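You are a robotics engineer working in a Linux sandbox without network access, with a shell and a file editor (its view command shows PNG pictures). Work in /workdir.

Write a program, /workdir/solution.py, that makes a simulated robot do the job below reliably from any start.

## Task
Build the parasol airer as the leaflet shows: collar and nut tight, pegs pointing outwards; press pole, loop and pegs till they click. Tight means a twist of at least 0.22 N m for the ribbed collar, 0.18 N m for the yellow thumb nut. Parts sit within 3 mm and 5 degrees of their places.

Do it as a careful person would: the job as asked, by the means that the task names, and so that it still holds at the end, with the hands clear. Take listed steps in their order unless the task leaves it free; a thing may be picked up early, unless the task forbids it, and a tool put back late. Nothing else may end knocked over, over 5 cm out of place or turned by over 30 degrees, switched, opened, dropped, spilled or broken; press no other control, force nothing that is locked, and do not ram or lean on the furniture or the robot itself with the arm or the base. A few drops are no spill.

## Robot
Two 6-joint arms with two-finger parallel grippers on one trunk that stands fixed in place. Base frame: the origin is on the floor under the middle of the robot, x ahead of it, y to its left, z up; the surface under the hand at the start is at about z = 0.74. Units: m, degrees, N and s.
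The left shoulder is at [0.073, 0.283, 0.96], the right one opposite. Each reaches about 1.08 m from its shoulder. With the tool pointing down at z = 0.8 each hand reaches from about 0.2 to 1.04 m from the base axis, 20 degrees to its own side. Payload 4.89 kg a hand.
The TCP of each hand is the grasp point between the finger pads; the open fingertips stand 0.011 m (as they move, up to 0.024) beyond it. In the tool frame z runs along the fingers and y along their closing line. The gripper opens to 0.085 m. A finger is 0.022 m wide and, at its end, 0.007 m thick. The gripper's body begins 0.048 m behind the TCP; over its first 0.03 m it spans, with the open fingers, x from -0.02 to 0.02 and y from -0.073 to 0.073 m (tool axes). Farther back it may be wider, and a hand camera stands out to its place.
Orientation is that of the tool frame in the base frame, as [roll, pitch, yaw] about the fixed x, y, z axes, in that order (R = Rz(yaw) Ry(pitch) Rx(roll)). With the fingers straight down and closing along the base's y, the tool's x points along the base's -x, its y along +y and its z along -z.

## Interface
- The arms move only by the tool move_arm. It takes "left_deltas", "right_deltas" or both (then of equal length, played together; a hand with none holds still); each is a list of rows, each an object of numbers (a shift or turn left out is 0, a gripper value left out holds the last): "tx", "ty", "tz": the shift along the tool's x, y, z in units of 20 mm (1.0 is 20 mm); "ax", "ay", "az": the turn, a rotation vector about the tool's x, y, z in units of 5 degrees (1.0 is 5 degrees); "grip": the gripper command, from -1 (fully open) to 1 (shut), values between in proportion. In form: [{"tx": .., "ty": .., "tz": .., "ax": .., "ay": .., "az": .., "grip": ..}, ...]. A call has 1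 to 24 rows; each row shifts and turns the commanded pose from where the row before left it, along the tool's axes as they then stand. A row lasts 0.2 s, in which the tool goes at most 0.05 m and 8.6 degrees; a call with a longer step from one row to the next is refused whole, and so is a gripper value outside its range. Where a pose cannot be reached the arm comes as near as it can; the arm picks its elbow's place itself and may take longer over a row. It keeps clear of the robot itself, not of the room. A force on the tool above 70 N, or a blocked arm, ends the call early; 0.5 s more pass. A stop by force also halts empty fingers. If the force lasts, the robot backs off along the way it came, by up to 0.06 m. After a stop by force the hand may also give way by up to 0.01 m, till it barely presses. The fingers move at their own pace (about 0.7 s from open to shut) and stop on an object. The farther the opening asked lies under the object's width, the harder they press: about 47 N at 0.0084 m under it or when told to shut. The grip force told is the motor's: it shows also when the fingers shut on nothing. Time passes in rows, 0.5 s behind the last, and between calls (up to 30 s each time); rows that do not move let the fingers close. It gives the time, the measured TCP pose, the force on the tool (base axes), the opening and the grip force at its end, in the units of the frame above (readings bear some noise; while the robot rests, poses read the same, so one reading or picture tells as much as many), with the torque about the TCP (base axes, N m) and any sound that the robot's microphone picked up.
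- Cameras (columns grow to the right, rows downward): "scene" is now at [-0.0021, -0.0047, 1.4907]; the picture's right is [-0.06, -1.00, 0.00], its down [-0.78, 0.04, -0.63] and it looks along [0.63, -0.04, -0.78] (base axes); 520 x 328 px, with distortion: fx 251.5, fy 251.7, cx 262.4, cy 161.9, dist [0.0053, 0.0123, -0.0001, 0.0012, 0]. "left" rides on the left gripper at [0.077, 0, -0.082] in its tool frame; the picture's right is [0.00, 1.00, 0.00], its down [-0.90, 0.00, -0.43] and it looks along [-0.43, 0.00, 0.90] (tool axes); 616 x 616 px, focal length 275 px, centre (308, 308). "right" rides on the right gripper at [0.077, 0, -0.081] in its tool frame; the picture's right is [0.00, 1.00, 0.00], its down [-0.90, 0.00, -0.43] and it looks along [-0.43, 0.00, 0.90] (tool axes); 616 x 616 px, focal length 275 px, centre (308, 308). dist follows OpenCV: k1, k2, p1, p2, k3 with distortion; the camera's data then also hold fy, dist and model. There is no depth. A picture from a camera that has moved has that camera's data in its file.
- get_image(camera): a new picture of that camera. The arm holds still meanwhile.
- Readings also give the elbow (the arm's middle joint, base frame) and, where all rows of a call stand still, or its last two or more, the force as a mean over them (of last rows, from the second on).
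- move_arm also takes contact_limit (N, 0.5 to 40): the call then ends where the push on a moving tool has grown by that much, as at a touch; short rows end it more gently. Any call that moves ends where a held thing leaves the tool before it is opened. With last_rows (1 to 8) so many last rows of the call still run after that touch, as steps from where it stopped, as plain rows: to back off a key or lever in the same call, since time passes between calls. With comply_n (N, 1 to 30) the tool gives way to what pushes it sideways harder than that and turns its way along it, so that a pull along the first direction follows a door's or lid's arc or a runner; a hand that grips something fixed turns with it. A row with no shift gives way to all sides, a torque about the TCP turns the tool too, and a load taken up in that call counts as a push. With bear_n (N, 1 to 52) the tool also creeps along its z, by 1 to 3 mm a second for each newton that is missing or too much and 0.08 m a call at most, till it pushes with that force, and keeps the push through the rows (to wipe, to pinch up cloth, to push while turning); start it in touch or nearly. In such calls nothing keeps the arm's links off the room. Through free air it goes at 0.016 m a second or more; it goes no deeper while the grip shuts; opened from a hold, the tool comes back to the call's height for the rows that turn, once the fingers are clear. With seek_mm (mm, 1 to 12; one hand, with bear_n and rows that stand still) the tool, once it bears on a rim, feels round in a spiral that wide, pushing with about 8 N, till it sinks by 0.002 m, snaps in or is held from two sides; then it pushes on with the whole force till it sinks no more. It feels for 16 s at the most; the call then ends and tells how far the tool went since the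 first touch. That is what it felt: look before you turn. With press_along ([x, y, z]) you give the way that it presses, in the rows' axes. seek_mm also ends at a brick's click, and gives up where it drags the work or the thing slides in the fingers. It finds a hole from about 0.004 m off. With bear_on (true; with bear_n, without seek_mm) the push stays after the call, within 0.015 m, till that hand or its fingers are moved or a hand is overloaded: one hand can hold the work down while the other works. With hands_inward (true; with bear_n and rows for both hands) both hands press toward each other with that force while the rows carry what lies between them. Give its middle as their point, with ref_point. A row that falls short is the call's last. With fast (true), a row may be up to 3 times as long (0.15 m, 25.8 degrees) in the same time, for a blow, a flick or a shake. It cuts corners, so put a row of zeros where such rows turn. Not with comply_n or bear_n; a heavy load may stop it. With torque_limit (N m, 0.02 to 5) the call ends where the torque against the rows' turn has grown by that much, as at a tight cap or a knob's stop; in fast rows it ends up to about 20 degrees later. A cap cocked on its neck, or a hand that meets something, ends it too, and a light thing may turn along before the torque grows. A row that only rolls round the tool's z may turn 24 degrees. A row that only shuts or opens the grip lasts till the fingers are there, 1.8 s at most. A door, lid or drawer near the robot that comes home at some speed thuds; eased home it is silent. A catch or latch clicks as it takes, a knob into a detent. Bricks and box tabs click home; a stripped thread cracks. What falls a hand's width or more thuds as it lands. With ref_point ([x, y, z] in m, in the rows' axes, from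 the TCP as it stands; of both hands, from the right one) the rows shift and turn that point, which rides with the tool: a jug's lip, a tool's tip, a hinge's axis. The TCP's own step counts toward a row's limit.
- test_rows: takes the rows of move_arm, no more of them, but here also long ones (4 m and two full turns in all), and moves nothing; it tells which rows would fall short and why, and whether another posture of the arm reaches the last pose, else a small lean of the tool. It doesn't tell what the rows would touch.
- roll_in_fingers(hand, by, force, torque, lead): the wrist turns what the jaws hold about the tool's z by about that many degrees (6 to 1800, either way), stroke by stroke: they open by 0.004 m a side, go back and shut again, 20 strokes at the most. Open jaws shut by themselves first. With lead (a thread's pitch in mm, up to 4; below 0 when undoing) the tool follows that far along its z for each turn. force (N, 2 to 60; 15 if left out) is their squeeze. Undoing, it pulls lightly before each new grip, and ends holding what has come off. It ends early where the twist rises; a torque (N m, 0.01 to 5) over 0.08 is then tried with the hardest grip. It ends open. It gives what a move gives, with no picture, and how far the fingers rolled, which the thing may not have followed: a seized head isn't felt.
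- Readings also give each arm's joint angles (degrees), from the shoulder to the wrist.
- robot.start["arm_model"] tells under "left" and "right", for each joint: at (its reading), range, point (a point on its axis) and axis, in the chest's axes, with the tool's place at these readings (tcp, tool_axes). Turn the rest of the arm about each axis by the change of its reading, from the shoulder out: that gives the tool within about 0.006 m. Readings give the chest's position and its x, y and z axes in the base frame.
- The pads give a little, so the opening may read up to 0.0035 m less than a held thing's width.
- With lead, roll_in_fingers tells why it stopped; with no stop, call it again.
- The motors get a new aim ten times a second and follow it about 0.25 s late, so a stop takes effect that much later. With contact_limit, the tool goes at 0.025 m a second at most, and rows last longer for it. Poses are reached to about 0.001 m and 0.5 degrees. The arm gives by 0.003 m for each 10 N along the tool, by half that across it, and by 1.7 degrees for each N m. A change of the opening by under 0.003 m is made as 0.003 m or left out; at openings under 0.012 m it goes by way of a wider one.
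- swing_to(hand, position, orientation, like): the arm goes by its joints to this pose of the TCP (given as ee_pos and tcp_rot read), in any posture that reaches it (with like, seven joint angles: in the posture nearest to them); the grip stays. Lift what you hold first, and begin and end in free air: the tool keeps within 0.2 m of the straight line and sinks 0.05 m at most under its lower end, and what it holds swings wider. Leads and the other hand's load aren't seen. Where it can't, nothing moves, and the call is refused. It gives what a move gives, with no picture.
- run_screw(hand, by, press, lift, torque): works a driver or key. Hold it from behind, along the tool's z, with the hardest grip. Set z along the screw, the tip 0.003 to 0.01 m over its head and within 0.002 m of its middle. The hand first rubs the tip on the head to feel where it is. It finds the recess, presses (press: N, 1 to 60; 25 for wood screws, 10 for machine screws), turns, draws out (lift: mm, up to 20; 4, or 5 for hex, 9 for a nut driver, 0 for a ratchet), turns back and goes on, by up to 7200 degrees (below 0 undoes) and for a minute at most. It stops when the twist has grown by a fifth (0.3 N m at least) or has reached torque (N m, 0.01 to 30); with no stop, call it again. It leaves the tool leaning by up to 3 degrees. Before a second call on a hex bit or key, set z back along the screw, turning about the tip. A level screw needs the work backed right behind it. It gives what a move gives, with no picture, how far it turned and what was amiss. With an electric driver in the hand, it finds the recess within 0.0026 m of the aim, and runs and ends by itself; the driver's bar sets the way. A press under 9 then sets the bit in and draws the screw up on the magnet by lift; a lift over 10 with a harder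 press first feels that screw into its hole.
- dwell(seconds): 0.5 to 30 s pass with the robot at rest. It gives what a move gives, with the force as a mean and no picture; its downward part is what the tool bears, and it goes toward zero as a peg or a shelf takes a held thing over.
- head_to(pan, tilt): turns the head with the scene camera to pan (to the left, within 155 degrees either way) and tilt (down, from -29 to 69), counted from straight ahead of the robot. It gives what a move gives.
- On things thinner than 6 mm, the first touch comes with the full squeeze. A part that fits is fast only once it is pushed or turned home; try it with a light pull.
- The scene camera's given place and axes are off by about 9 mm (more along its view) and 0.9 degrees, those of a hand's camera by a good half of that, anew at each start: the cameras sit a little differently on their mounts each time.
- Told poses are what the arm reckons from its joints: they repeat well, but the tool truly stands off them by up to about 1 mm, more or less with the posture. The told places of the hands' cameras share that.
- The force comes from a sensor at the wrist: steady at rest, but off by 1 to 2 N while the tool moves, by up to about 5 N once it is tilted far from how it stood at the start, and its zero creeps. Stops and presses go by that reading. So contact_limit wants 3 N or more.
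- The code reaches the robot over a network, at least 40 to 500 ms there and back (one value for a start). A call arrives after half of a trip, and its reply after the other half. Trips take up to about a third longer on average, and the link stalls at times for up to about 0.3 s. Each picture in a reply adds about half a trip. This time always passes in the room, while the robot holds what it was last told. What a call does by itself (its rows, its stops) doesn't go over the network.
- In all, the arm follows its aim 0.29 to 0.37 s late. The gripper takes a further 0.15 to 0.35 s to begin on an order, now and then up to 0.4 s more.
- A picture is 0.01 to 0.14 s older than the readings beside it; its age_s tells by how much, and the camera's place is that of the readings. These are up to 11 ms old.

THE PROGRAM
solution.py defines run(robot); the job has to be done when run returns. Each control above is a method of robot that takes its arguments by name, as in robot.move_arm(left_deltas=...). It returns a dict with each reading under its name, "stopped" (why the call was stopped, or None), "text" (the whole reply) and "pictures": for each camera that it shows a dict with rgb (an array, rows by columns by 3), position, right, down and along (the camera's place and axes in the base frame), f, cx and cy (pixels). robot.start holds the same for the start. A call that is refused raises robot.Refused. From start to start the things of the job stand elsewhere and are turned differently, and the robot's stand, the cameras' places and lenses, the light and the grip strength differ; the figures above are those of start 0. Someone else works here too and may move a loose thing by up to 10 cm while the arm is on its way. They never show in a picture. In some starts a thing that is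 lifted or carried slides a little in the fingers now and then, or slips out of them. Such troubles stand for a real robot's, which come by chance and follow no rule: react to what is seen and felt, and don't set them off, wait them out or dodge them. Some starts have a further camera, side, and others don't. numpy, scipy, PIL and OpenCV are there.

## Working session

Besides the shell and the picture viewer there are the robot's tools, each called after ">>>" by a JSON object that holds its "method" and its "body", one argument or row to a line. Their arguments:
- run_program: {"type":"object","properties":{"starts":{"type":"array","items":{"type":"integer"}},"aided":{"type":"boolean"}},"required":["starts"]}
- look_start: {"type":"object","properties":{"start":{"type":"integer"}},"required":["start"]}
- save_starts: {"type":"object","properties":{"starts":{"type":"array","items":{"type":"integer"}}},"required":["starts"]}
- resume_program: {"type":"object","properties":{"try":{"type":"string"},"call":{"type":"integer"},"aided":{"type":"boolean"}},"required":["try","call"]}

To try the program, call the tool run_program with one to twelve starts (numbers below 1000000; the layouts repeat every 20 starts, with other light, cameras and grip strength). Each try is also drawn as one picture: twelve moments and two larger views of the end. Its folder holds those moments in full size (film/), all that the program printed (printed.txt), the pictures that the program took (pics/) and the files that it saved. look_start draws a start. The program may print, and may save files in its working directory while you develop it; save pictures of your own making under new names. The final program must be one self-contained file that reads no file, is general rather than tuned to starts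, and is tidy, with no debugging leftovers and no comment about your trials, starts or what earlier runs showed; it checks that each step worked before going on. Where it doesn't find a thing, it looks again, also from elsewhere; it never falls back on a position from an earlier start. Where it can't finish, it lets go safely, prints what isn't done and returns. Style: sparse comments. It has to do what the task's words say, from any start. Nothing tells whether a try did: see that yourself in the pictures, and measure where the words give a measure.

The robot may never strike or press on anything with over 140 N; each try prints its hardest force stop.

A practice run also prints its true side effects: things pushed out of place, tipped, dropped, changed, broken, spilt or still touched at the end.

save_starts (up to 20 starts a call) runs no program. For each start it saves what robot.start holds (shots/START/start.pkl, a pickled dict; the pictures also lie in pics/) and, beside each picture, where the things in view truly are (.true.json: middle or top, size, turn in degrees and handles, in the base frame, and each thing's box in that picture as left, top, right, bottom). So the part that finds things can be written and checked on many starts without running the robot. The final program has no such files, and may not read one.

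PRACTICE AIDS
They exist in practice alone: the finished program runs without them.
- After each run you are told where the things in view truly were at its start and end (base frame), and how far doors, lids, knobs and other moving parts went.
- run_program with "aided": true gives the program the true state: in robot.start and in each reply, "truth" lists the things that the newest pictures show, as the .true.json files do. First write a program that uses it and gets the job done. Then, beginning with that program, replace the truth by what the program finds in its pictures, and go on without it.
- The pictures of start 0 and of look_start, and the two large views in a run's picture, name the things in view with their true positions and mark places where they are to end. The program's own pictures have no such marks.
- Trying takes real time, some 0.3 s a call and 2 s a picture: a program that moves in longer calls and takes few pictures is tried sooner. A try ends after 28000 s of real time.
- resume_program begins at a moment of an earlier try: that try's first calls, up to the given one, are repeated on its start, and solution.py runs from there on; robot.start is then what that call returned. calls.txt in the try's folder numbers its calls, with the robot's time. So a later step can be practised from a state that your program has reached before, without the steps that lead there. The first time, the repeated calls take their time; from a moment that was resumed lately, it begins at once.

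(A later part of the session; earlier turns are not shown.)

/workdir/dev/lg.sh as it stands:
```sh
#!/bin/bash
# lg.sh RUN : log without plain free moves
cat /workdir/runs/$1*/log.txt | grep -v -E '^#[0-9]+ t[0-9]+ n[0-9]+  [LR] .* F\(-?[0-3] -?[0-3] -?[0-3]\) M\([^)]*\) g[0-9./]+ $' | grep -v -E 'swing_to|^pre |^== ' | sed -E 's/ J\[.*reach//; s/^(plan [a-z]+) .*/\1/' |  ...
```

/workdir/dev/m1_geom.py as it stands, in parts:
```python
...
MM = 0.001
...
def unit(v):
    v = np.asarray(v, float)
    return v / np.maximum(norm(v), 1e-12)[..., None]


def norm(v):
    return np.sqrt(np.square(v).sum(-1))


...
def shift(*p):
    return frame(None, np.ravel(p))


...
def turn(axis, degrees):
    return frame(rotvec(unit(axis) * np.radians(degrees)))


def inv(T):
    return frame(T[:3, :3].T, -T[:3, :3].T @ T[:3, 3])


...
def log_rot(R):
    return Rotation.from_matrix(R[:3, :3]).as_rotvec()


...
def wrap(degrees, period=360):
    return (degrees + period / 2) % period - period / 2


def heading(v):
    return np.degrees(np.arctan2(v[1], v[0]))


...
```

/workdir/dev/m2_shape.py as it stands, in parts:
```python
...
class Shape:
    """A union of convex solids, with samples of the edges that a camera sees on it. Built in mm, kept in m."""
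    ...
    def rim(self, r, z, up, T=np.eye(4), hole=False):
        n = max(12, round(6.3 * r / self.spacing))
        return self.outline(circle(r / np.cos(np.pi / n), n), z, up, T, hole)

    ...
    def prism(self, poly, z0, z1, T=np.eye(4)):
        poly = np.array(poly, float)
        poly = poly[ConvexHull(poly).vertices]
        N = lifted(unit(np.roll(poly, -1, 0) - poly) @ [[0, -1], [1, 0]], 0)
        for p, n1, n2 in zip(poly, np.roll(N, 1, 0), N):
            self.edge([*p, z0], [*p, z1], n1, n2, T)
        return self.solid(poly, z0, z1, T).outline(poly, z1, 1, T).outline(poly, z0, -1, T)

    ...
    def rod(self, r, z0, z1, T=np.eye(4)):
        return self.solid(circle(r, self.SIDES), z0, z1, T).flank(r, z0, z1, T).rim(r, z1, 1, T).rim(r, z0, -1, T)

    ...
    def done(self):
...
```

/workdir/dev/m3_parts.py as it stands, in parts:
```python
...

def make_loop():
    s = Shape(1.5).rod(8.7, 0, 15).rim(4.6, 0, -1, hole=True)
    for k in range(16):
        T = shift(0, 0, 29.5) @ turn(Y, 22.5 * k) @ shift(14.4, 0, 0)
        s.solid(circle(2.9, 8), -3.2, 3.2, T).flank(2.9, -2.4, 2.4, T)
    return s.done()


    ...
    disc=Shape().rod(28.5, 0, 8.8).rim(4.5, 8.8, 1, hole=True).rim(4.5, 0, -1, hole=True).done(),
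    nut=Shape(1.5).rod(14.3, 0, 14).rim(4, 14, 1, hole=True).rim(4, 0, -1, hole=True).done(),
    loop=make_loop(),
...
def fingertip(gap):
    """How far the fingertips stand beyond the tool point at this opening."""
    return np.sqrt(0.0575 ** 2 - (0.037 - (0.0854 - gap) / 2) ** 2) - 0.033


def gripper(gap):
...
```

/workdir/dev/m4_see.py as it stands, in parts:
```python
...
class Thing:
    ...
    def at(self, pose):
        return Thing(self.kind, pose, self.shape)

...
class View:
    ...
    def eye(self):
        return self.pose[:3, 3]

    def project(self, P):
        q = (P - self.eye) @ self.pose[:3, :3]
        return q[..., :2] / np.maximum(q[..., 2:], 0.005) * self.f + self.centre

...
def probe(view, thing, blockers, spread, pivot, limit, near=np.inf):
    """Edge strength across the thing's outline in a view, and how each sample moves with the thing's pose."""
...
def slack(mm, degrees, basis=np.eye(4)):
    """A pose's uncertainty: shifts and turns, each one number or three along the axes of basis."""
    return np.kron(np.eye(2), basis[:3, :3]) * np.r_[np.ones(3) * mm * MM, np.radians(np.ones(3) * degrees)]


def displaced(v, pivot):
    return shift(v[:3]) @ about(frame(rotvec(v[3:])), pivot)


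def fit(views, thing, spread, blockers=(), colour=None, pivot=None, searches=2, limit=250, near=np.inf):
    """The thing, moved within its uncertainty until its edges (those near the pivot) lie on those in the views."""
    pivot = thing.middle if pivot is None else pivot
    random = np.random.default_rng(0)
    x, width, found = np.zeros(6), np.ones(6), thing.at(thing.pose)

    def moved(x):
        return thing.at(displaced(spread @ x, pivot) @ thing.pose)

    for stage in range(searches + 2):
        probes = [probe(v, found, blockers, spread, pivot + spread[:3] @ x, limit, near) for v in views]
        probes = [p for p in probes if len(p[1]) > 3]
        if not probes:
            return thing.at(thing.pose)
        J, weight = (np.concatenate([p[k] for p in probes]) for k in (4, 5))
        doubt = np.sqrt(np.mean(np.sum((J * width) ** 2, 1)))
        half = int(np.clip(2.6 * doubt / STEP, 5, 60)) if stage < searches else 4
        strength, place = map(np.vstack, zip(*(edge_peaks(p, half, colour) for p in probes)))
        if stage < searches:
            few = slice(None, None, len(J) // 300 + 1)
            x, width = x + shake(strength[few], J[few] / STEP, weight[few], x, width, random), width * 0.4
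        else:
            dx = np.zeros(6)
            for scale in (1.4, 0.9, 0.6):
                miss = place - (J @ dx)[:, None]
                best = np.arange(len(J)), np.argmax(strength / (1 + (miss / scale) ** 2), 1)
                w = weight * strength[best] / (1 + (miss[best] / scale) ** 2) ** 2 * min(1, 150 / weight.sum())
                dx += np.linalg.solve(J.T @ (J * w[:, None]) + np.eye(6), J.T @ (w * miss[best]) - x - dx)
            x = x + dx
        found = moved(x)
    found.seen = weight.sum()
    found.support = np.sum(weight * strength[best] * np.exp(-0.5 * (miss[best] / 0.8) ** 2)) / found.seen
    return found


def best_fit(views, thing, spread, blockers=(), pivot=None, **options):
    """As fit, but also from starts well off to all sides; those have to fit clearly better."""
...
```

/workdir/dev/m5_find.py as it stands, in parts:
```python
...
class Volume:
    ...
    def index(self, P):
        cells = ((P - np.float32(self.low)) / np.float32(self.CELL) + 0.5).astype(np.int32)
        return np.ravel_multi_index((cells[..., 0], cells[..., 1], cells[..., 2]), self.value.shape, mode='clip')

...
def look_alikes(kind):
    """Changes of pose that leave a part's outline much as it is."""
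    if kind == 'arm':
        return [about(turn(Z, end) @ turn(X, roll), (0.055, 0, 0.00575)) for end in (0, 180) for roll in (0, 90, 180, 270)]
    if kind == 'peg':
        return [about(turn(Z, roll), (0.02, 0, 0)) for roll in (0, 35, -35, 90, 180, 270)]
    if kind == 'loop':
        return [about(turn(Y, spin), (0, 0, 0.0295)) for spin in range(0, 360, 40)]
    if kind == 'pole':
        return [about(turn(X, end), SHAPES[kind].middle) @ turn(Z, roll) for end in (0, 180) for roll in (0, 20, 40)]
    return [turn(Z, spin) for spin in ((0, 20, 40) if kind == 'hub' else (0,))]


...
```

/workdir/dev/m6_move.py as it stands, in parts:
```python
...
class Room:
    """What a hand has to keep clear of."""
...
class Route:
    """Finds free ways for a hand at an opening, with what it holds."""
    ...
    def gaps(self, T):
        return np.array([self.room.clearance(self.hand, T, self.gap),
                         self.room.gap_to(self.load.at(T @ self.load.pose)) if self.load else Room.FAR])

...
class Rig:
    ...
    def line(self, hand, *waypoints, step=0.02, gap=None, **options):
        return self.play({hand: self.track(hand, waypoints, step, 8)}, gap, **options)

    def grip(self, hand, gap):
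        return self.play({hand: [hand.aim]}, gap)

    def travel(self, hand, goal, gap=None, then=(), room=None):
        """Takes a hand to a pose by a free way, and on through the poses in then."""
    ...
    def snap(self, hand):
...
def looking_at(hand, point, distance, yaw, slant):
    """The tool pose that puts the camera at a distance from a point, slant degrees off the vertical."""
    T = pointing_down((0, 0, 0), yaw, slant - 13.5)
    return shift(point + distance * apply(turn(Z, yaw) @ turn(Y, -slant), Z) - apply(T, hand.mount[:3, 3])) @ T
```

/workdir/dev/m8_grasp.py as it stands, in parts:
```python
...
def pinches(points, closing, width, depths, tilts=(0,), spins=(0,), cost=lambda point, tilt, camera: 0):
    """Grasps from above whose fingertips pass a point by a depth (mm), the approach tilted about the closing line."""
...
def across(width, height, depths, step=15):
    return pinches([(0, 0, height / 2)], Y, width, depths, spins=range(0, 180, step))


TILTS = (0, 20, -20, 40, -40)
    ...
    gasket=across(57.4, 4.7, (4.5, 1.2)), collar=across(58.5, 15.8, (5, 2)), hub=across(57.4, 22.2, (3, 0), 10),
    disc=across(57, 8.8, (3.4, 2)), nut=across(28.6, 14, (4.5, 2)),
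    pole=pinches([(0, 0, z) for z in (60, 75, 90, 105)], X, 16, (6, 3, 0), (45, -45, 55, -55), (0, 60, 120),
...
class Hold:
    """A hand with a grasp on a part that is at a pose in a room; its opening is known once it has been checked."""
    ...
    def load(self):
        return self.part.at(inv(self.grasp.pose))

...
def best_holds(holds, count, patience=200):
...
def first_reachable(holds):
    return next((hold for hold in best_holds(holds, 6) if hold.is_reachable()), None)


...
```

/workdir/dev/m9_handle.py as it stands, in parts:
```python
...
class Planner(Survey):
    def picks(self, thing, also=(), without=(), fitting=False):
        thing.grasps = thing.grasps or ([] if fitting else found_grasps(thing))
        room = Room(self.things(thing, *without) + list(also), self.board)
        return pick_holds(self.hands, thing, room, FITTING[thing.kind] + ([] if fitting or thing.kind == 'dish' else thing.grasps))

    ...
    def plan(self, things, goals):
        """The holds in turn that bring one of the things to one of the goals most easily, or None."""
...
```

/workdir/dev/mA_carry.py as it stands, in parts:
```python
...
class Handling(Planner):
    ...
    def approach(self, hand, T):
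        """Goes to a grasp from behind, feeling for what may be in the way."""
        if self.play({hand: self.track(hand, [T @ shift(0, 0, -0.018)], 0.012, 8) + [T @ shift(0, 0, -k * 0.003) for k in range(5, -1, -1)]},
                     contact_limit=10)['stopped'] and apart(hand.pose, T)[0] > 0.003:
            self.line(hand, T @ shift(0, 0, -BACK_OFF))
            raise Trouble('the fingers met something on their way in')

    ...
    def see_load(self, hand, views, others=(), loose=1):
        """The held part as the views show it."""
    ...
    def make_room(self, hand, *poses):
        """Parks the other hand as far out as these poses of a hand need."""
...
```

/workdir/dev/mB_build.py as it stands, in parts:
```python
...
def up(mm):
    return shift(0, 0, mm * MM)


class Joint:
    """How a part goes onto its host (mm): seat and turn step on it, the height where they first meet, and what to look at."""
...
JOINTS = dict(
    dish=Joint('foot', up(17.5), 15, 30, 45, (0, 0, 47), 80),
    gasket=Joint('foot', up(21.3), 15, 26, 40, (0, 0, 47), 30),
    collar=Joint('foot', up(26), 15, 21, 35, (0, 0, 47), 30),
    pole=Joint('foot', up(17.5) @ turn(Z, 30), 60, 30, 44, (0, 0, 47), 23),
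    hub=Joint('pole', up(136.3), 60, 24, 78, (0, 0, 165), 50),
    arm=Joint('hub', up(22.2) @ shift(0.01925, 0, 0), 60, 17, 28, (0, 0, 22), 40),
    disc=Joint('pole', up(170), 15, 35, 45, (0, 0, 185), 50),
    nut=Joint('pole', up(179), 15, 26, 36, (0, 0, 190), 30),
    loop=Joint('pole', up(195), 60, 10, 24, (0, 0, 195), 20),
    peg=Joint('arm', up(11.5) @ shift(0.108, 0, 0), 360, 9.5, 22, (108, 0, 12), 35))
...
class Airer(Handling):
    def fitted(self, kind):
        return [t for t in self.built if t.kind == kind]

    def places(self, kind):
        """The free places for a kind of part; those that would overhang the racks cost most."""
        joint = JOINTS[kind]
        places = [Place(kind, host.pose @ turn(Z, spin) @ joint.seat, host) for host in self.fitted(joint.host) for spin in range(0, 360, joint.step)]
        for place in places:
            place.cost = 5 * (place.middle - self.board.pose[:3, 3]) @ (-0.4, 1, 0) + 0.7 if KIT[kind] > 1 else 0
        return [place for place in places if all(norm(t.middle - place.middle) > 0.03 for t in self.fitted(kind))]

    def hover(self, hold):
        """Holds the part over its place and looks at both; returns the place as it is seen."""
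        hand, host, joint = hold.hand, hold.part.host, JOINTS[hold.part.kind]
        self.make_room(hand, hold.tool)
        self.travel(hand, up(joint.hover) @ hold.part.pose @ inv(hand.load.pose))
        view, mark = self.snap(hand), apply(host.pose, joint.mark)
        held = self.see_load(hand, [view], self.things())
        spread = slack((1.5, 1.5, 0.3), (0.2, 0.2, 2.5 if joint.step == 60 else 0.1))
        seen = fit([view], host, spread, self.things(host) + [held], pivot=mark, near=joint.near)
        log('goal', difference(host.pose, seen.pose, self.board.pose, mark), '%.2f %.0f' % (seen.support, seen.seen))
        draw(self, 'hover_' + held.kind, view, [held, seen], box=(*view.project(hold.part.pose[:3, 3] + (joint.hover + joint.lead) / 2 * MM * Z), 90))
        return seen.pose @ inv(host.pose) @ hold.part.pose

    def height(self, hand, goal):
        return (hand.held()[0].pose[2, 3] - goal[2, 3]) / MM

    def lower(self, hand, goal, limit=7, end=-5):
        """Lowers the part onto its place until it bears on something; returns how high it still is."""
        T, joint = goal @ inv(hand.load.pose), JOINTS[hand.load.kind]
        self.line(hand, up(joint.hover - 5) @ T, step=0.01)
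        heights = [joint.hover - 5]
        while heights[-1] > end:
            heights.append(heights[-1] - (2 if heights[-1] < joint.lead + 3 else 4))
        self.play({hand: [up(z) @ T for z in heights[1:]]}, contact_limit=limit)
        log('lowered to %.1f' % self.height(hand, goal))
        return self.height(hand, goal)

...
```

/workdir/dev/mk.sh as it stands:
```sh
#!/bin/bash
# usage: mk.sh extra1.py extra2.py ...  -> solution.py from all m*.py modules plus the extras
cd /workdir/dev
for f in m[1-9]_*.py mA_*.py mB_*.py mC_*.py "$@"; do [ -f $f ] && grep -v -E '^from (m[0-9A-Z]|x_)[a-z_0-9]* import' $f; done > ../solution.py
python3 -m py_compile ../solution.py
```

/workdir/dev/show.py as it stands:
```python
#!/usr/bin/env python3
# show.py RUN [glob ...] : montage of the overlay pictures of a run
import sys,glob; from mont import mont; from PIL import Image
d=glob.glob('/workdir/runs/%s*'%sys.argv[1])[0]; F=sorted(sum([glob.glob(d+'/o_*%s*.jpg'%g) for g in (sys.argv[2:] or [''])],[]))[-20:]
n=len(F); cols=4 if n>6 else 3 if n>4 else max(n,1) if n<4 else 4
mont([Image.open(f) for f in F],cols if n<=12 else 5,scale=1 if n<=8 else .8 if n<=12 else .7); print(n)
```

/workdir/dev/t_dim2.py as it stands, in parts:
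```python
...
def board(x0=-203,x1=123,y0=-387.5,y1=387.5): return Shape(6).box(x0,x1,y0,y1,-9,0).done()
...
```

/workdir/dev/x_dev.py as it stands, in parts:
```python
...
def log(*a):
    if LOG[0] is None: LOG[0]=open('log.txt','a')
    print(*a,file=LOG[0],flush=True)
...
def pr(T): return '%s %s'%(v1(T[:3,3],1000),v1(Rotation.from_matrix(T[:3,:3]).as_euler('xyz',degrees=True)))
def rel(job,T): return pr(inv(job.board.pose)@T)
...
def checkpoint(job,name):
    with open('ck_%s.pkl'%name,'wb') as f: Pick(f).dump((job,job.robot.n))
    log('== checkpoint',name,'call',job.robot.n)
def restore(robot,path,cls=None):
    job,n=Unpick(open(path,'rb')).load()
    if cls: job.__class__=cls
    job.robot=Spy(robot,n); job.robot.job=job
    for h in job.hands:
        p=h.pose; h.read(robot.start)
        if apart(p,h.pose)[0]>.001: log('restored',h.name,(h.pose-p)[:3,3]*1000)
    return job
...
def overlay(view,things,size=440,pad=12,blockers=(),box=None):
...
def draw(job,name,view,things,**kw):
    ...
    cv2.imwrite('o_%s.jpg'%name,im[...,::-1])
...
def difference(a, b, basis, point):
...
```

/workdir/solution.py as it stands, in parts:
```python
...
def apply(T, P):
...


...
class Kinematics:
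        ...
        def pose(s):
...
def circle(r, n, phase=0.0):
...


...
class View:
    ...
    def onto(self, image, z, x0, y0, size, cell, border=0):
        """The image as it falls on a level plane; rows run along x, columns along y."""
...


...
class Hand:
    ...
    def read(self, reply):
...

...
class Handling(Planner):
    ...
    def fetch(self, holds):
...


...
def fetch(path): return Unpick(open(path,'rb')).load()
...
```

View /workdir/runs/019_start9/film.png

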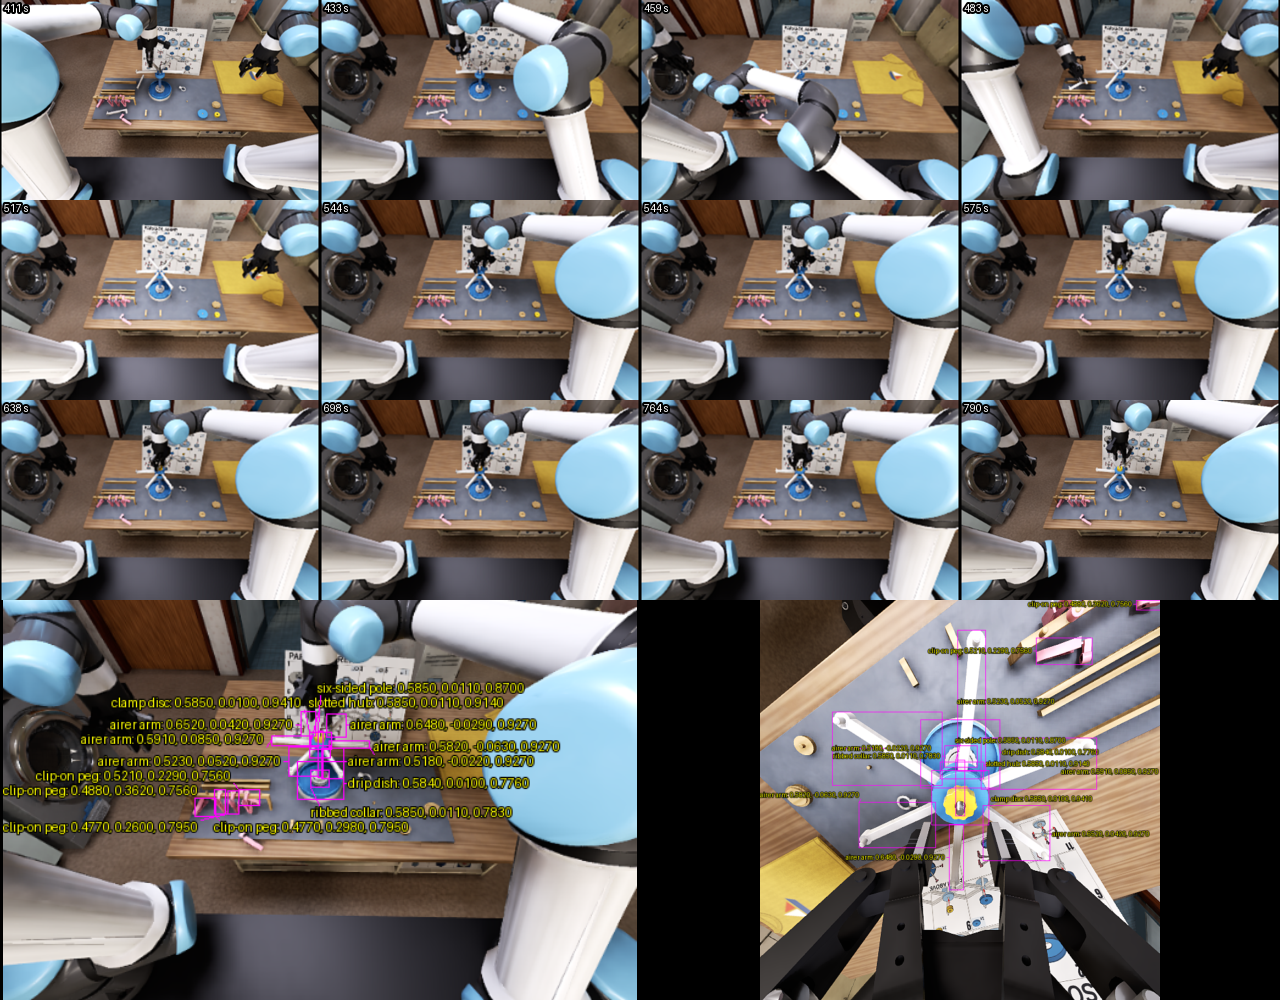

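```bash
cd /workdir/dev; cat > ld.py <<'E'
import os,sys,glob; os.environ['OMP_NUM_THREADS']='1'; os.environ['OPENBLAS_NUM_THREADS']='1'
exec(compile(open('/workdir/solution.py').read(),'solution.py','exec'),globals())
def V(run,name): return fetch(sorted(glob.glob('/workdir/runs/%s*/v_*%s*.pkl'%(run,name)))[0])
def montage(ims,path='/workdir/pics/a.png',cols=4):
    h,w=ims[0].shape[:2]; ims=list(ims)+[np.zeros_like(ims[0])]*(-len(ims)%cols if len(ims)>cols else 0); cols=min(cols,len(ims))
    cv2.imwrite(path,np.vstack([np.hstack(ims[k:k+cols]) for k in range(0,len(ims),cols)])[...,::-1])
E
cat > t.py <<'E'
exec(open('ld.py').read())
ims=[]
for name,z in (('pre_nut',0.0155),('hover_nut',None),('after_nut',0.2135)):
    view,things,known,hp,hl=V('019',name); t=things[0]
    c=apply(t.pose,(0,0,.014)); zz=c[2] if z is None else known[2].pose[2,3]+z
    print(known[2].kind,c,zz)
    im=view.onto(view.rgb,zz,c[0]-.025,c[1]-.025,(500,500),.0001).copy()
    for r in (40,140,160): cv2.circle(im,(250,250),r,(255,0,0),1)
    ims.append(im)
montage(ims)
E
python3 t.py
```

```text
foot [ 0.41 -0.32  0.76] 0.7641494202844629
foot [0.58 0.01 1.  ] 0.996941247571191
foot [0.58 0.01 0.96] 0.9621494202844629
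```

View /workdir/pics/a.png

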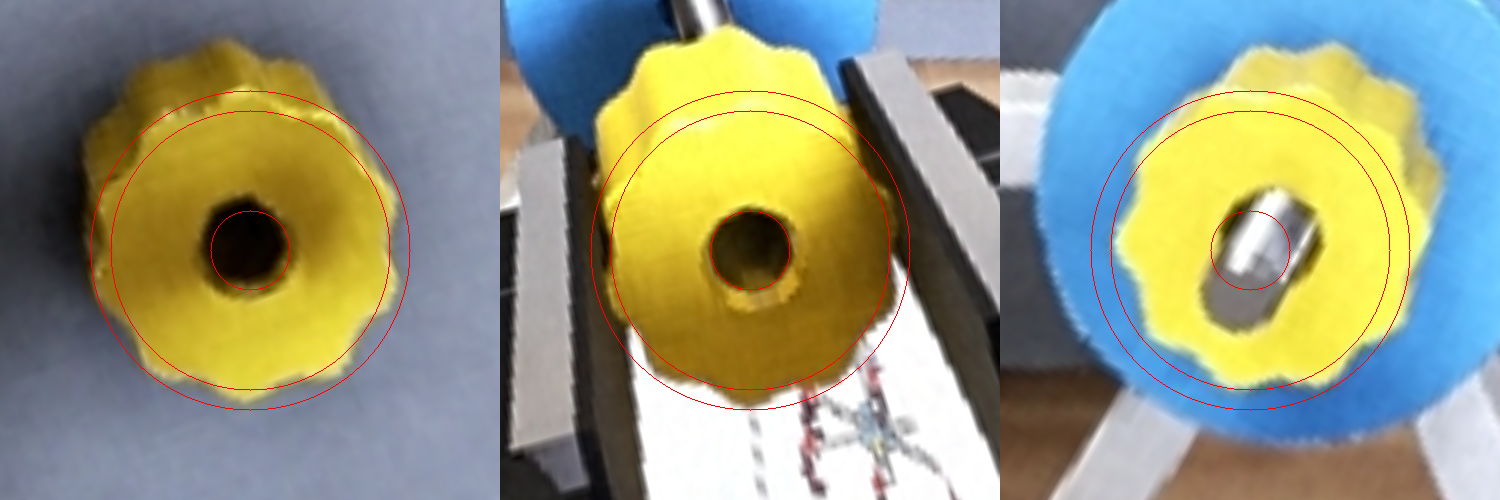

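```bash
cd /workdir/dev; cat > t.py <<'E'
exec(open('ld.py').read())
def make_nut(r0,r1,h,rh):
    s=Shape(1.2).prism(circle(r0,10),0,h).rim(rh,h,1,hole=True).rim(rh,0,-1,hole=True)
    for k in range(10):
        s.prism(np.vstack([circle(r0,10)[:2],circle(r1,10,18)[:1]]),0,h,turn(Z,36*k))
    return s.done()
D=[V('019',n) for n in ('pre_nut','hover_nut','after_nut')]
def score(p,show=False):
    sh=make_nut(*p); out=[]; ims=[]
    for i,(view,things,known,hp,hl) in enumerate(D):
        t=things[0]; T=t.pose.copy()
        if i==0: T[2,3]=known[2].pose[2,3]; T[:3,:3]=np.eye(3)
        f=max((fit([view],Thing('nut',T@turn(Z,a),sh),slack((1,1,.05 if i==0 else 1.5),(.05,.05,6))) for a in (0,12,24)),key=lambda t:t.support)
        out.append((round(f.support,2),round((f.pose[2,3]-known[2].pose[2,3])*1000,1))); ims.append(overlay(view,[f]))
    if show: montage(ims)
    print(p,out)
for h in (14,14.7,15.4,16): score((14.3,15.8,h,4.6))
for r0,r1 in ((14,15.4),(14.3,15.4),(14,15.8),(14.5,16.1),(13.7,15.4)): score((r0,r1,14.7,4.6))
for rh in (4,4.3,5): score((14.2,15.6,14.7,rh))
score((14.2,15.6,14.7,4.6),True)
E
python3 t.py
```

```text
(14.3, 15.8, 14, 4.6) [(np.float64(0.64), np.float64(0.0)), (np.float64(0.66), np.float64(233.1)), (np.float64(0.68), np.float64(198.1))]
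(14.3, 15.8, 14.7, 4.6) [(np.float64(0.65), np.float64(0.0)), (np.float64(0.64), np.float64(232.1)), (np.float64(0.68), np.float64(197.1))]
(14.3, 15.8, 15.4, 4.6) [(np.float64(0.62), np.float64(-0.0)), (np.float64(0.57), np.float64(231.7)), (np.float64(0.66), np.float64(196.1))]
(14.3, 15.8, 16, 4.6) [(np.float64(0.58), np.float64(-0.0)), (np.float64(0.52), np.float64(231.5)), (np.float64(0.64), np.float64(195.4))]
(14, 15.4, 14.7, 4.6) [(np.float64(0.57), np.float64(0.0)), (np.float64(0.61), np.float64(233.4)), (np.float64(0.64), np.float64(198.9))]
(14.3, 15.4, 14.7, 4.6) [(np.float64(0.61), np.float64(0.0)), (np.float64(0.64), np.float64(232.8)), (np.float64(0.66), np.float64(198.1))]
(14, 15.8, 14.7, 4.6) [(np.float64(0.62), np.float64(0.0)), (np.float64(0.62), np.float64(232.9)), (np.float64(0.63), np.float64(197.8))]
(14.5, 16.1, 14.7, 4.6) [(np.float64(0.62), np.float64(-0.0)), (np.float64(0.64), np.float64(231.2)), (np.float64(0.69), np.float64(195.7))]
(13.7, 15.4, 14.7, 4.6) [(np.float64(0.5), np.float64(0.0)), (np.float64(0.59), np.float64(234.3)), (np.float64(0.6), np.float64(199.5))]
(14.2, 15.6, 14.7, 4) [(np.float64(0.61), np.float64(0.0)), (np.float64(0.64), np.float64(232.7)), (np.float64(0.64), np.float64(197.9))]
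(14.2, 15.6, 14.7, 4.3) [(np.float64(0.62), np.float64(0.0)), (np.float64(0.65), np.float64(232.7)), (np.float64(0.65), np.float64(197.9))]
(14.2, 15.6, 14.7, 5) [(np.float64(0.63), np.float64(0.0)), (np.float64(0.61), np.float64(232.6)), (np.float64(0.68), np.float64(197.9))]
(14.2, 15.6, 14.7, 4.6) [(np.float64(0.63), np.float64(0.0)), (np.float64(0.63), np.float64(232.6)), (np.float64(0.66), np.float64(197.9))]
```

```bash
cd /workdir/dev
python3 - <<'E'
s=open('m3_parts.py').read()
s=s.replace("nut=Shape(1.5).rod(14.3, 0, 14).rim(4, 14, 1, hole=True).rim(4, 0, -1, hole=True).done(),","nut=make_nut(),")
s=s.replace('''def make_loop''','''def make_nut():
    s = Shape(1.5).prism(circle(14.4, 10), 0, 14.2).rim(4.6, 14.2, 1, hole=True).rim(4.6, 0, -1, hole=True)
    for k in range(10):
        s.prism([*circle(14.4, 10)[:2], circle(15.8, 10, 18)[0]], 0, 14.2, turn(Z, 36 * k))
    return s.done()


def make_loop''')
open('m3_parts.py','w').write(s)
s=open('m5_find.py').read()
s=s.replace("return [turn(Z, spin) for spin in ((0, 20, 40) if kind == 'hub' else (0,))]","return [turn(Z, spin) for spin in dict(hub=(0, 20, 40), nut=(0, 12, 24)).get(kind, (0,))]")
open('m5_find.py','w').write(s)
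s=open('m8_grasp.py').read()
s=s.replace("nut=across(28.6, 14,","nut=across(31.5, 14,")
open('m8_grasp.py','w').write(s)
s=open('m4_see.py').read()
old=s[s.index("def fit(views"):s.index("        if not probes:")]
new='''def fit(views, thing, spread, blockers=(), colour=None, pivot=None, searches=2, limit=250, near=np.inf, joined=()):
    """The thing, moved within its uncertainty until its edges near the pivot, and those of things joined to it, lie on those in the views."""
    pivot = thing.middle if pivot is None else pivot
    random = np.random.default_rng(0)
    x, width = np.zeros(6), np.ones(6)
    for stage in range(searches + 2):
        group = [t.at(displaced(spread @ x, pivot) @ t.pose) for t in (thing, *joined)]
        probes = [probe(view, t, [*blockers, *(o for o in group if o is not t)], spread, pivot + spread[:3] @ x, limit, near)
                  for view in views for t in group if norm(t.middle - pivot) < near + t.shape.radius]
        probes = [p for p in probes if len(p[1]) > 3]
'''
s=s.replace(old,new).replace("        found = moved(x)\n","    found = thing.at(displaced(spread @ x, pivot) @ thing.pose)\n")
open('m4_see.py','w').write(s)

s=open('mB_build.py').read()
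s=s.replace("disc=Joint('pole', up(170), 15, 35, 45, (0, 0, 185), 50)","disc=Joint('pole', up(171), 15, 35, 45, (0, 0, 185), 42)")
s=s.replace("nut=Joint('pole', up(179), 15, 26, 36, (0, 0, 190), 30)","nut=Joint('pole', up(180), 15, 26, 36, (0, 0, 190), 33)")
s=s.replace("(0, 0, 195), 20)","(0, 0, 195), 33)")
old=s[s.index("    def hover"):s.index("    def height")]
new='''    def hover(self, hold):
        """Holds the part over its place and looks at both; returns the place as it is seen."""
        hand, host, joint = hold.hand, hold.part.host, JOINTS[hold.part.kind]
        self.make_room(hand, hold.tool)
        seat, mark = inv(host.pose) @ hold.part.pose, apply(host.pose, joint.mark)
        over = up(joint.hover) @ hold.part.pose @ inv(hand.load.pose)
        room, views = self.room(hand), []
        route = Route(hand, room, hand.gap, hand.load)
        peeks = [up(10) @ shift(unit(over[:3, :3] @ way * (1, 1, 0)) * 0.035) @ over for way in (-X, Y, -Y)]
        for pose in [T for T in peeks if route.gaps(T).min() > 0.006][:1] + [over]:
            self.travel(hand, pose, room=room)
            views.append(self.snap(hand))
        held = self.see_load(hand, views[-1:], self.things())
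        views[0].blockers += hand.held(views[0].pose @ inv(hand.mount))
        group = [host] if held.kind == 'peg' else [t for t in self.built if t.kind not in ('arm', 'peg')]
        spread = slack((1.5, 1.5, 0.5), (0.2, 0.2, 2.5 if held.kind in ('pole', 'hub', 'arm', 'peg') else 0.1))
        seen = best_fit(views, host, spread, self.things(*group) + [held], mark, near=joint.near, joined=[t for t in group if t is not host])
        log('goal', difference(host.pose, seen.pose, self.board.pose, mark), '%.2f %.0f' % (seen.support, seen.seen))
        move = displaced(np.r_[apply(seen.pose, joint.mark) - mark, log_rot(seen.pose @ inv(host.pose))] * (1, 1, 0, 0, 0, 1), mark)
        for thing in group if held.kind == 'peg' else self.built:
            thing.pose = move @ thing.pose
        for k, view in enumerate(views):
            draw(self, 'hover%d_' % k + held.kind, view, [held, *group][k == 0:], box=(*view.project(hold.part.pose[:3, 3] + (joint.hover + joint.lead) / 2 * MM * Z), 90))
        return host.pose @ seat

'''
s=s.replace(old,new)
s+='''
    def look(self, hand, point, distance, yaw=0, slant=5):
        goal = looking_at(hand, point, distance, yaw, slant)
        self.make_room(hand, goal)
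        self.travel(hand, goal)
        return self.snap(hand)

    def see_arms(self, hand):
        """Measures how the arms stand; returns by how many degrees each is off its place."""
        pole, = self.fitted('pole')
        views = [self.look(hand, apply(pole.pose, (0, 0, 0.17)), 0.2, yaw, 12) for yaw in (-60, 60)]
        errors = {}
        for arm in self.fitted('arm'):
            pegs = [t for t in self.fitted('peg') if norm(t.pose[:3, 3] - apply(arm.pose, (0.108, 0, 0))) < 0.03]
            seen = best_fit(views, arm, slack((0.5, 0.8, 0.4), (0.1, 0.4, 3), arm.pose), self.things(arm, *pegs), arm.pose[:3, 3])
            for thing in pegs + [arm]:
                thing.pose = seen.pose @ inv(arm.pose) @ thing.pose
            errors[arm] = wrap(heading(apply(inv(pole.pose), arm.middle)), 60)
            log('arm', rel(self, arm.pose), '%.2f %.1f' % (seen.support, errors[arm]))
        draw(self, 'arms', views[0], self.fitted('arm'))
        return errors

    def straighten(self, arm, error):
        """Closes the fingers lightly about an arm where it ought to stand."""
        pole, = self.fitted('pole')
        arm.pose = pole.pose @ turn(Z, heading(apply(inv(pole.pose), arm.middle)) - error) @ JOINTS['hub'].seat @ JOINTS['arm'].seat
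        room = Room(self.things(arm), self.board)
        hold = first_reachable([Hold(hand, g, arm, room, (40, 30), rise=0.02) for hand in self.hands for g in pinches([(85, 0, 5.75)], Y, 10, (4,), TILTS)])
        hand = hold.hand
        self.make_room(hand, hold.tool)
        self.travel(hand, hold.tool @ shift(0, 0, -0.04), hold.opening)
        self.approach(hand, hold.tool)
        self.grip(hand, 0.0105)
        self.grip(hand, 0.03)
        self.line(hand, hand.aim @ shift(0, 0, -0.04))
'''
open('mB_build.py','w').write(s)
E
cat > e5.py <<'E'


def put(s,kind,**kw):
    way=s.plan([t for t in s.loose if t.kind==kind],s.places(kind)); hold=s.fetch(way)
    goal=s.hover(hold); left=s.lower(hold.hand,goal,**kw)
    return hold,goal,left
@guarded
def run(robot):
    s=restore(robot,'/workdir/runs/019_start9/ck_nut.pkl',Airer); R=s.right
    pole,=s.fitted('pole'); hub,=s.fitted('hub'); print(rel(s,pole.pose),rel(s,hub.pose))
    pole.pose=hub.pose@up(-136.3); pole.pose[:2,3]=s.board.pose[:2,3]+(-.0003,.0007)
    s.fitted('disc')[0].pose=pole.pose@up(171); s.fitted('nut')[0].pose=pole.pose@up(180)
    for k in range(2):
        errors=s.see_arms(R)
        for arm,e in sorted(errors.items(),key=lambda p:-abs(p[1])):
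            if abs(e)>1.5: s.straighten(arm,e)
    s.see_arms(R)
    checkpoint(s,'straight')
    hold,goal,left=put(s,'loop',end=-8)
    checkpoint(s,'loop0')
E
./mk.sh x_dev.py e5.py; python3 mock.py; grep -v '^#' /tmp/log.txt | cut -c1-300
```

```text
(1.0 -0.8 17.6) (0.0 -0.0 90.1) (-0.6 1.5 153.9) (-0.0 -0.0 -150.0)
mock ok 3s
arm (16.6 -9.4 176.2) (-0.0 0.0 -30.1) 0.60 -0.3
arm (16.7 9.7 176.3) (0.1 0.0 30.0) 0.60 -0.5
arm (0.7 -18.9 176.3) (-0.1 -0.0 -88.1) 0.60 2.0
arm (-0.2 19.6 176.4) (0.0 -0.1 90.4) 0.60 0.2
arm (-17.5 11.3 176.3) (-0.0 -0.0 151.3) 0.60 0.4
arm (-15.9 -9.6 176.1) (-0.0 -0.0 -148.4) 0.60 1.9
arm (16.6 -9.4 176.2) (-0.0 0.0 -30.1) 0.60 -0.3
arm (16.7 9.7 176.3) (0.1 0.0 30.0) 0.60 -0.5
arm (-0.2 -18.6 176.1) (-0.0 0.0 -90.0) 0.60 0.0
arm (-0.2 19.6 176.4) (0.0 -0.1 90.4) 0.60 0.2
arm (-17.5 11.3 176.3) (-0.0 -0.0 151.3) 0.60 0.4
arm (-16.9 -9.0 176.1) (-0.0 -0.0 -150.0) 0.60 -0.0
arm (16.6 -9.4 176.2) (-0.0 0.0 -30.1) 0.60 -0.3
arm (16.7 9.7 176.3) (0.1 0.0 30.0) 0.60 -0.5
arm (-0.2 -18.6 176.1) (-0.0 0.0 -90.0) 0.60 0.0
arm (-0.2 19.6 176.4) (0.0 -0.1 90.4) 0.60 0.2
arm (-17.5 11.3 176.3) (-0.0 -0.0 151.3) 0.60 0.4
arm (-16.9 -9.0 176.1) (-0.0 -0.0 -150.0) 0.60 -0.0
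plan loop (36.1 -126.7 11.8) (100.0 1.3 -24.8) right 1.15 w35 o51 (22.6 -156.8 29.0) (178.6 20.0 -115.3) | right 0.70 w35 o49 (-50.2 231.8 152.6) (-180.0 -40.0 140.0) | left 0.86 w6 o20 (-69.8 248.2 147.4) (140.0 0.0 50.0) | left 0.00 w6 o16 (-0.2 0.6 254.5) (180.0 -0.0 150.0)
pre loop (0.0 -0.0 0.0) (-0.0 0.0 0.0) 0.60 0.80 200
held loop (0.0 -0.0 0.0) (-0.0 0.0 0.0) 0.60 200
taker sees 1 (-0.0 0.0 0.0) (0.0 0.0 -0.0) 0.60
held loop (0.0 -0.0 0.0) (0.0 0.0 -0.0) 0.60 200
goal (-0.0 -0.0 -0.0) (0.0 0.0 0.0) 0.60 200
lowered to -5.9
```

>>> {"method": "resume_program", "body": {
  "try": "019_start9",
  "call": 276
}}

```text
start 9: the program ran to its end; ended at 830 s after 19 calls; force stops 0; side effects: none; picture: runs/020_start9/film.png
truly, at the start (base frame, m): drip dish middle [0.62, -0.285, 0.758], turned -90.0 degrees; dish gasket middle [0.485, -0.335, 0.761], turned -90.0 degrees; slotted hub middle [0.509, -0.114, 0.76], turned -72.0 degrees; airer arm middle [0.625, 0.372, 0.77], turned 0.0 degrees; airer arm middle [0.625, 0.335, 0.77], turned 0.0 degrees; airer arm middle [0.422, 0.261, 0.755], turned 105.0 degrees; airer arm middle [0.625, 0.261, 0.77], turned 0.0 degrees; airer arm middle [0.625, 0.224, 0.77], turned 0.0 degrees; airer arm middle [0.666, 0.145, 0.756], turned 165.0 degrees; clamp disc middle [0.417, -0.24, 0.761], turned -90.0 degrees; ribbed collar middle [0.49, -0.245, 0.757], turned -90.0 degrees; six-sided pole middle [0.42, 0.007, 0.769], turned 97.0 degrees; clip-on peg middle [0.521, 0.229, 0.756], turned 164.0 degrees; clip-on peg middle [0.488, 0.362, 0.756], turned 67.0 degrees; clip-on peg middle [0.477, 0.298, 0.795], turned -180.0 degrees; clip-on peg middle [0.477, 0.26, 0.795], turned -180.0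 degrees
truly, at the end (base frame, m): drip dish middle [0.585, 0.01, 0.776], turned -91.0 degrees; dish gasket middle [0.586, 0.012, 0.772], turned -91.0 degrees; slotted hub middle [0.586, 0.011, 0.914], turned -89.0 degrees; airer arm middle [0.65, -0.027, 0.927], turned -31.0 degrees; airer arm middle [0.651, 0.046, 0.927], turned 27.0 degrees; airer arm middle [0.521, -0.027, 0.927], turned -150.0 degrees; airer arm middle [0.584, -0.063, 0.927], turned -92.0 degrees; airer arm middle [0.587, 0.085, 0.927], turned 89.0 degrees; airer arm middle [0.521, 0.048, 0.927], turned 150.0 degrees; clamp disc middle [0.586, 0.01, 0.941], turned -104.0 degrees; ribbed collar middle [0.585, 0.011, 0.783], turned -99.0 degrees; six-sided pole middle [0.585, 0.011, 0.87], turned -30.0 degrees; clip-on peg middle [0.521, 0.229, 0.756], turned 164.0 degrees; clip-on peg middle [0.488, 0.362, 0.756], turned 67.0 degrees; clip-on peg middle [0.477, 0.298, 0.795], turned -179.0 degrees; clip-on peg middle [0.477, 0.26, 0.795], turned -179.0 degrees
(1.0 -0.8 17.6) (0.0 -0.0 90.1) (-0.6 1.5 153.9) (-0.0 -0.0 -150.0)
EXC Trouble('the fingers did not close on the loop')
```

```bash
cd /workdir/dev; ./lg.sh 020 300; grep '==' ../runs/020*/log.txt; python3 show.py 020
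```

```text
arm (17.5 -7.8 176.1) (0.0 0.1 -31.0) 0.76 0.4
arm (16.1 11.3 176.4) (0.0 -0.2 27.6) 0.65 -1.0
arm (0.5 -18.1 176.0) (-0.1 0.4 -92.3) 0.81 -1.2
arm (0.0 20.4 176.6) (0.0 -1.1 88.6) 0.79 -1.2
arm (-16.7 11.6 176.2) (-0.0 0.1 149.5) 0.64 -1.3
arm (-16.3 -7.9 176.0) (-0.0 -0.6 -149.6) 0.70 -0.2
arm (17.5 -7.7 176.2) (0.0 0.1 -31.0) 0.75 0.5
arm (16.0 11.6 176.4) (0.0 -0.2 27.4) 0.56 -0.9
arm (0.5 -18.0 176.0) (-0.1 0.4 -92.2) 0.80 -1.1
arm (0.1 20.5 176.6) (0.0 -1.2 88.8) 0.78 -1.2
arm (-16.7 11.5 176.3) (-0.0 0.0 149.4) 0.66 -1.4
arm (-16.3 -7.7 175.9) (-0.0 -0.5 -149.5) 0.68 -0.3
arm (17.6 -7.7 176.2) (0.0 0.1 -31.2) 0.75 0.4
arm (16.3 11.7 176.2) (0.0 -0.8 27.5) 0.63 -0.9
arm (0.6 -17.9 176.0) (-0.1 0.5 -92.3) 0.84 -1.1
arm (0.2 20.7 176.7) (0.0 -1.3 88.7) 0.78 -1.3
arm (-16.7 11.6 176.2) (-0.0 0.1 149.4) 0.67 -1.4
arm (-16.5 -8.0 175.9) (-0.0 0.2 -149.5) 0.70 -0.2
plan loop
#291 t825 n12 contact_limit=10 R p(23.1 -156.6 29.1) e(0.5 0.4 0.0) 0.2 F(-0 -1 1) M(0.10 -0.02 -0.01) g50.8/0 
#293 t827 n1  R p(22.8 -156.3 32.8) e(0.2 0.7 3.7) 0.1 F(-2 -1 10) M(0.09 0.02 -0.03) g0.0/26 
#295 t829 n1  R p(22.6 -156.5 32.4) e(-0.0 0.5 3.3) 0.2 F(-1 -1 1) M(0.14 -0.13 -0.04) g50.8/0 
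Traceback (most recent call last):
  File "solution.py", line 1928, in run
    try: f(robot)
         ~^^^^^^^
  File "solution.py", line 1956, in run
    hold,goal,left=put(s,'loop',end=-8)
                   ~~~^^^^^^^^^^^^^^^^^
  File "solution.py", line 1941, in put
    way=s.plan([t for t in s.loose if t.kind==kind],s.places(kind)); hold=s.fetch(way)
                                                                          ~~~~~~~^^^^^
  File "solution.py", line 1673, in fetch
    self.pick(holds[0])
    ~~~~~~~~~^^^^^^^^^^
  File "solution.py", line 1615, in pick
    self.close_on(hold)
    ~~~~~~~~~~~~~^^^^^^
  File "solution.py", line 1591, in close_on
    raise Trouble(f'the fingers did not close on the {kind}')
<run_path>.Trouble: the fingers did not close on the loop

== checkpoint straight call 288
    way=s.plan([t for t in s.loose if t.kind==kind],s.places(kind)); hold=s.fetch(way)
4
```

View /workdir/pics/a.png

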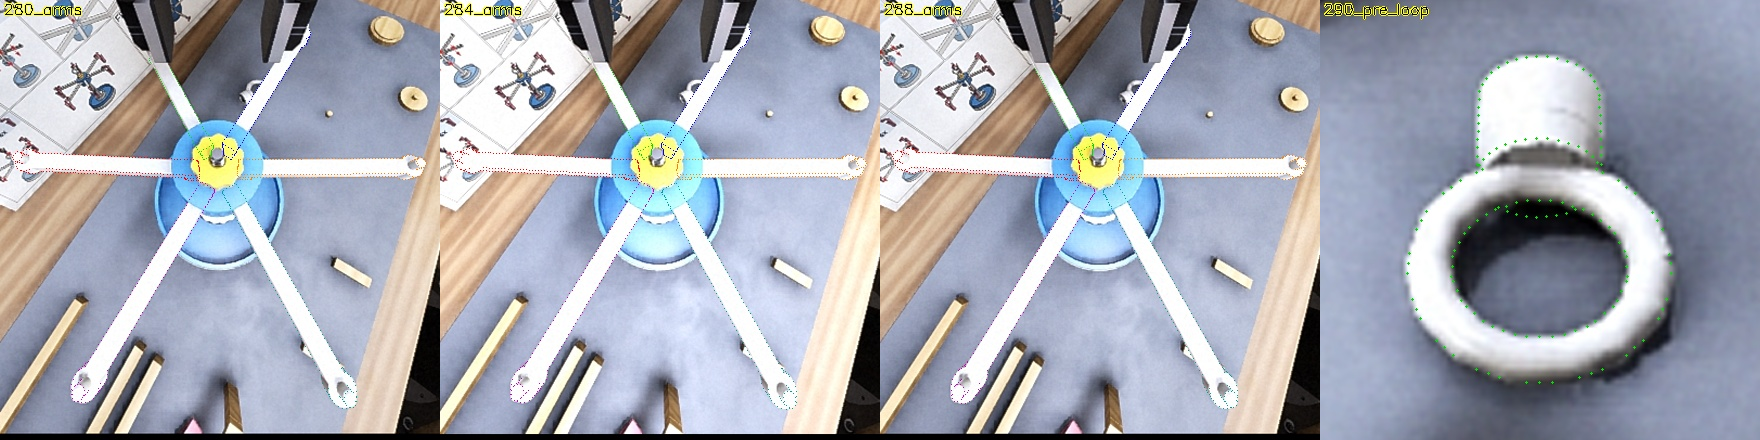

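```bash
cd /workdir/dev; cat > t.py <<'E'
exec(open('ld.py').read())
job,n=fetch('/workdir/runs/020_start9/ck_straight.pkl')
t,=[t for t in job.loose if t.kind=='loop']
way=job.plan([t],job.places('loop')); h=way[0]
P=apply(inv(h.grasp.pose),t.shape.points); k=np.argsort(P[:,1])
print(P[k[:6]]*1000,P[k[-6:]]*1000,fingertip(h.grasp.width),h.grasp.cost,h.grasp.width)
print(rel(job,h.tool), (apply(h.tool,gripper(h.grasp.width).hull)[:,2].min()-job.board.pose[2,3]))
for h in best_holds(job.picks(t),40,600)[::2]: print('%.2f %.2f w%.0f'%(h.cost,h.grasp.cost,h.grasp.width*1000),pr(h.grasp.pose))
E
python3 t.py; ls ../runs/020_start9/film
```

```text
[[  0.81 -17.3   22.99]
 [  2.07 -17.3   22.77]
 [  7.11 -17.3   21.88]
 [  0.81 -17.3   22.99]
 [  3.33 -17.3   22.55]
 [  7.11 -17.3   21.88]] [[ 3.33 17.3  22.55]
 [ 0.81 17.3  22.99]
 [ 7.11 17.3  21.88]
 [ 0.81 17.3  22.99]
 [ 7.11 17.3  21.88]
 [ 4.59 17.3  22.32]] 0.0233177591883768 0.7576923076923077 0.034600000000000006
(22.6 -156.8 29.0) (178.6 20.0 -115.3) 0.0028779207422445774
1.13 0.24 w17 (0.0 19.5 11.1) (180.0 -60.0 -90.0)
1.16 0.81 w35 (0.0 23.1 24.5) (-180.0 -80.0 -90.0)
1.26 0.24 w17 (0.0 19.5 11.1) (180.0 60.0 90.0)
1.29 0.57 w35 (0.0 20.6 24.0) (-180.0 -80.0 -90.0)
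1.32 0.84 w35 (0.0 21.5 19.1) (-180.0 80.0 90.0)
1.43 0.76 w35 (0.0 22.8 29.5) (-180.0 80.0 90.0)
1.44 0.81 w35 (0.0 23.1 24.5) (-180.0 80.0 90.0)
1.47 0.58 w17 (0.0 23.0 13.1) (180.0 -60.0 -90.0)
1.50 0.81 w35 (0.0 23.1 24.5) (-180.0 -80.0 -90.0)
1.56 0.57 w35 (0.0 20.6 24.0) (-180.0 80.0 90.0)
1.59 0.83 w17 (4.7 18.9 -3.3) (-13.0 -80.0 90.0)
1.62 0.71 w17 (0.0 23.7 7.7) (180.0 -60.0 -90.0)
1.64 1.14 w17 (5.5 23.9 4.7) (-167.5 -79.5 -115.1)
1.75 0.71 w17 (0.0 23.7 7.7) (180.0 60.0 90.0)
1.77 1.14 w17 (5.5 23.9 4.7) (167.5 79.5 64.9)
1.89 1.07 w17 (4.6 18.1 -8.2) (-13.0 -80.0 90.0)
1.90 0.83 w17 (4.7 18.9 -3.3) (-13.0 -80.0 90.0)
1.95 1.00 w17 (5.3 18.4 -4.6) (13.0 -78.3 60.0)
1.96 1.26 w16 (0.2 27.9 2.2) (77.8 -4.4 -18.2)
1.96 1.14 w17 (5.5 23.9 4.7) (-167.5 -79.5 -115.1)
00_448s.png
01_471s.png
02_496s.png
03_496s.png
04_524s.png
05_553s.png
06_639s.png
07_714s.png
08_770s.png
09_770s.png
10_813s.png
11_830s.png
```

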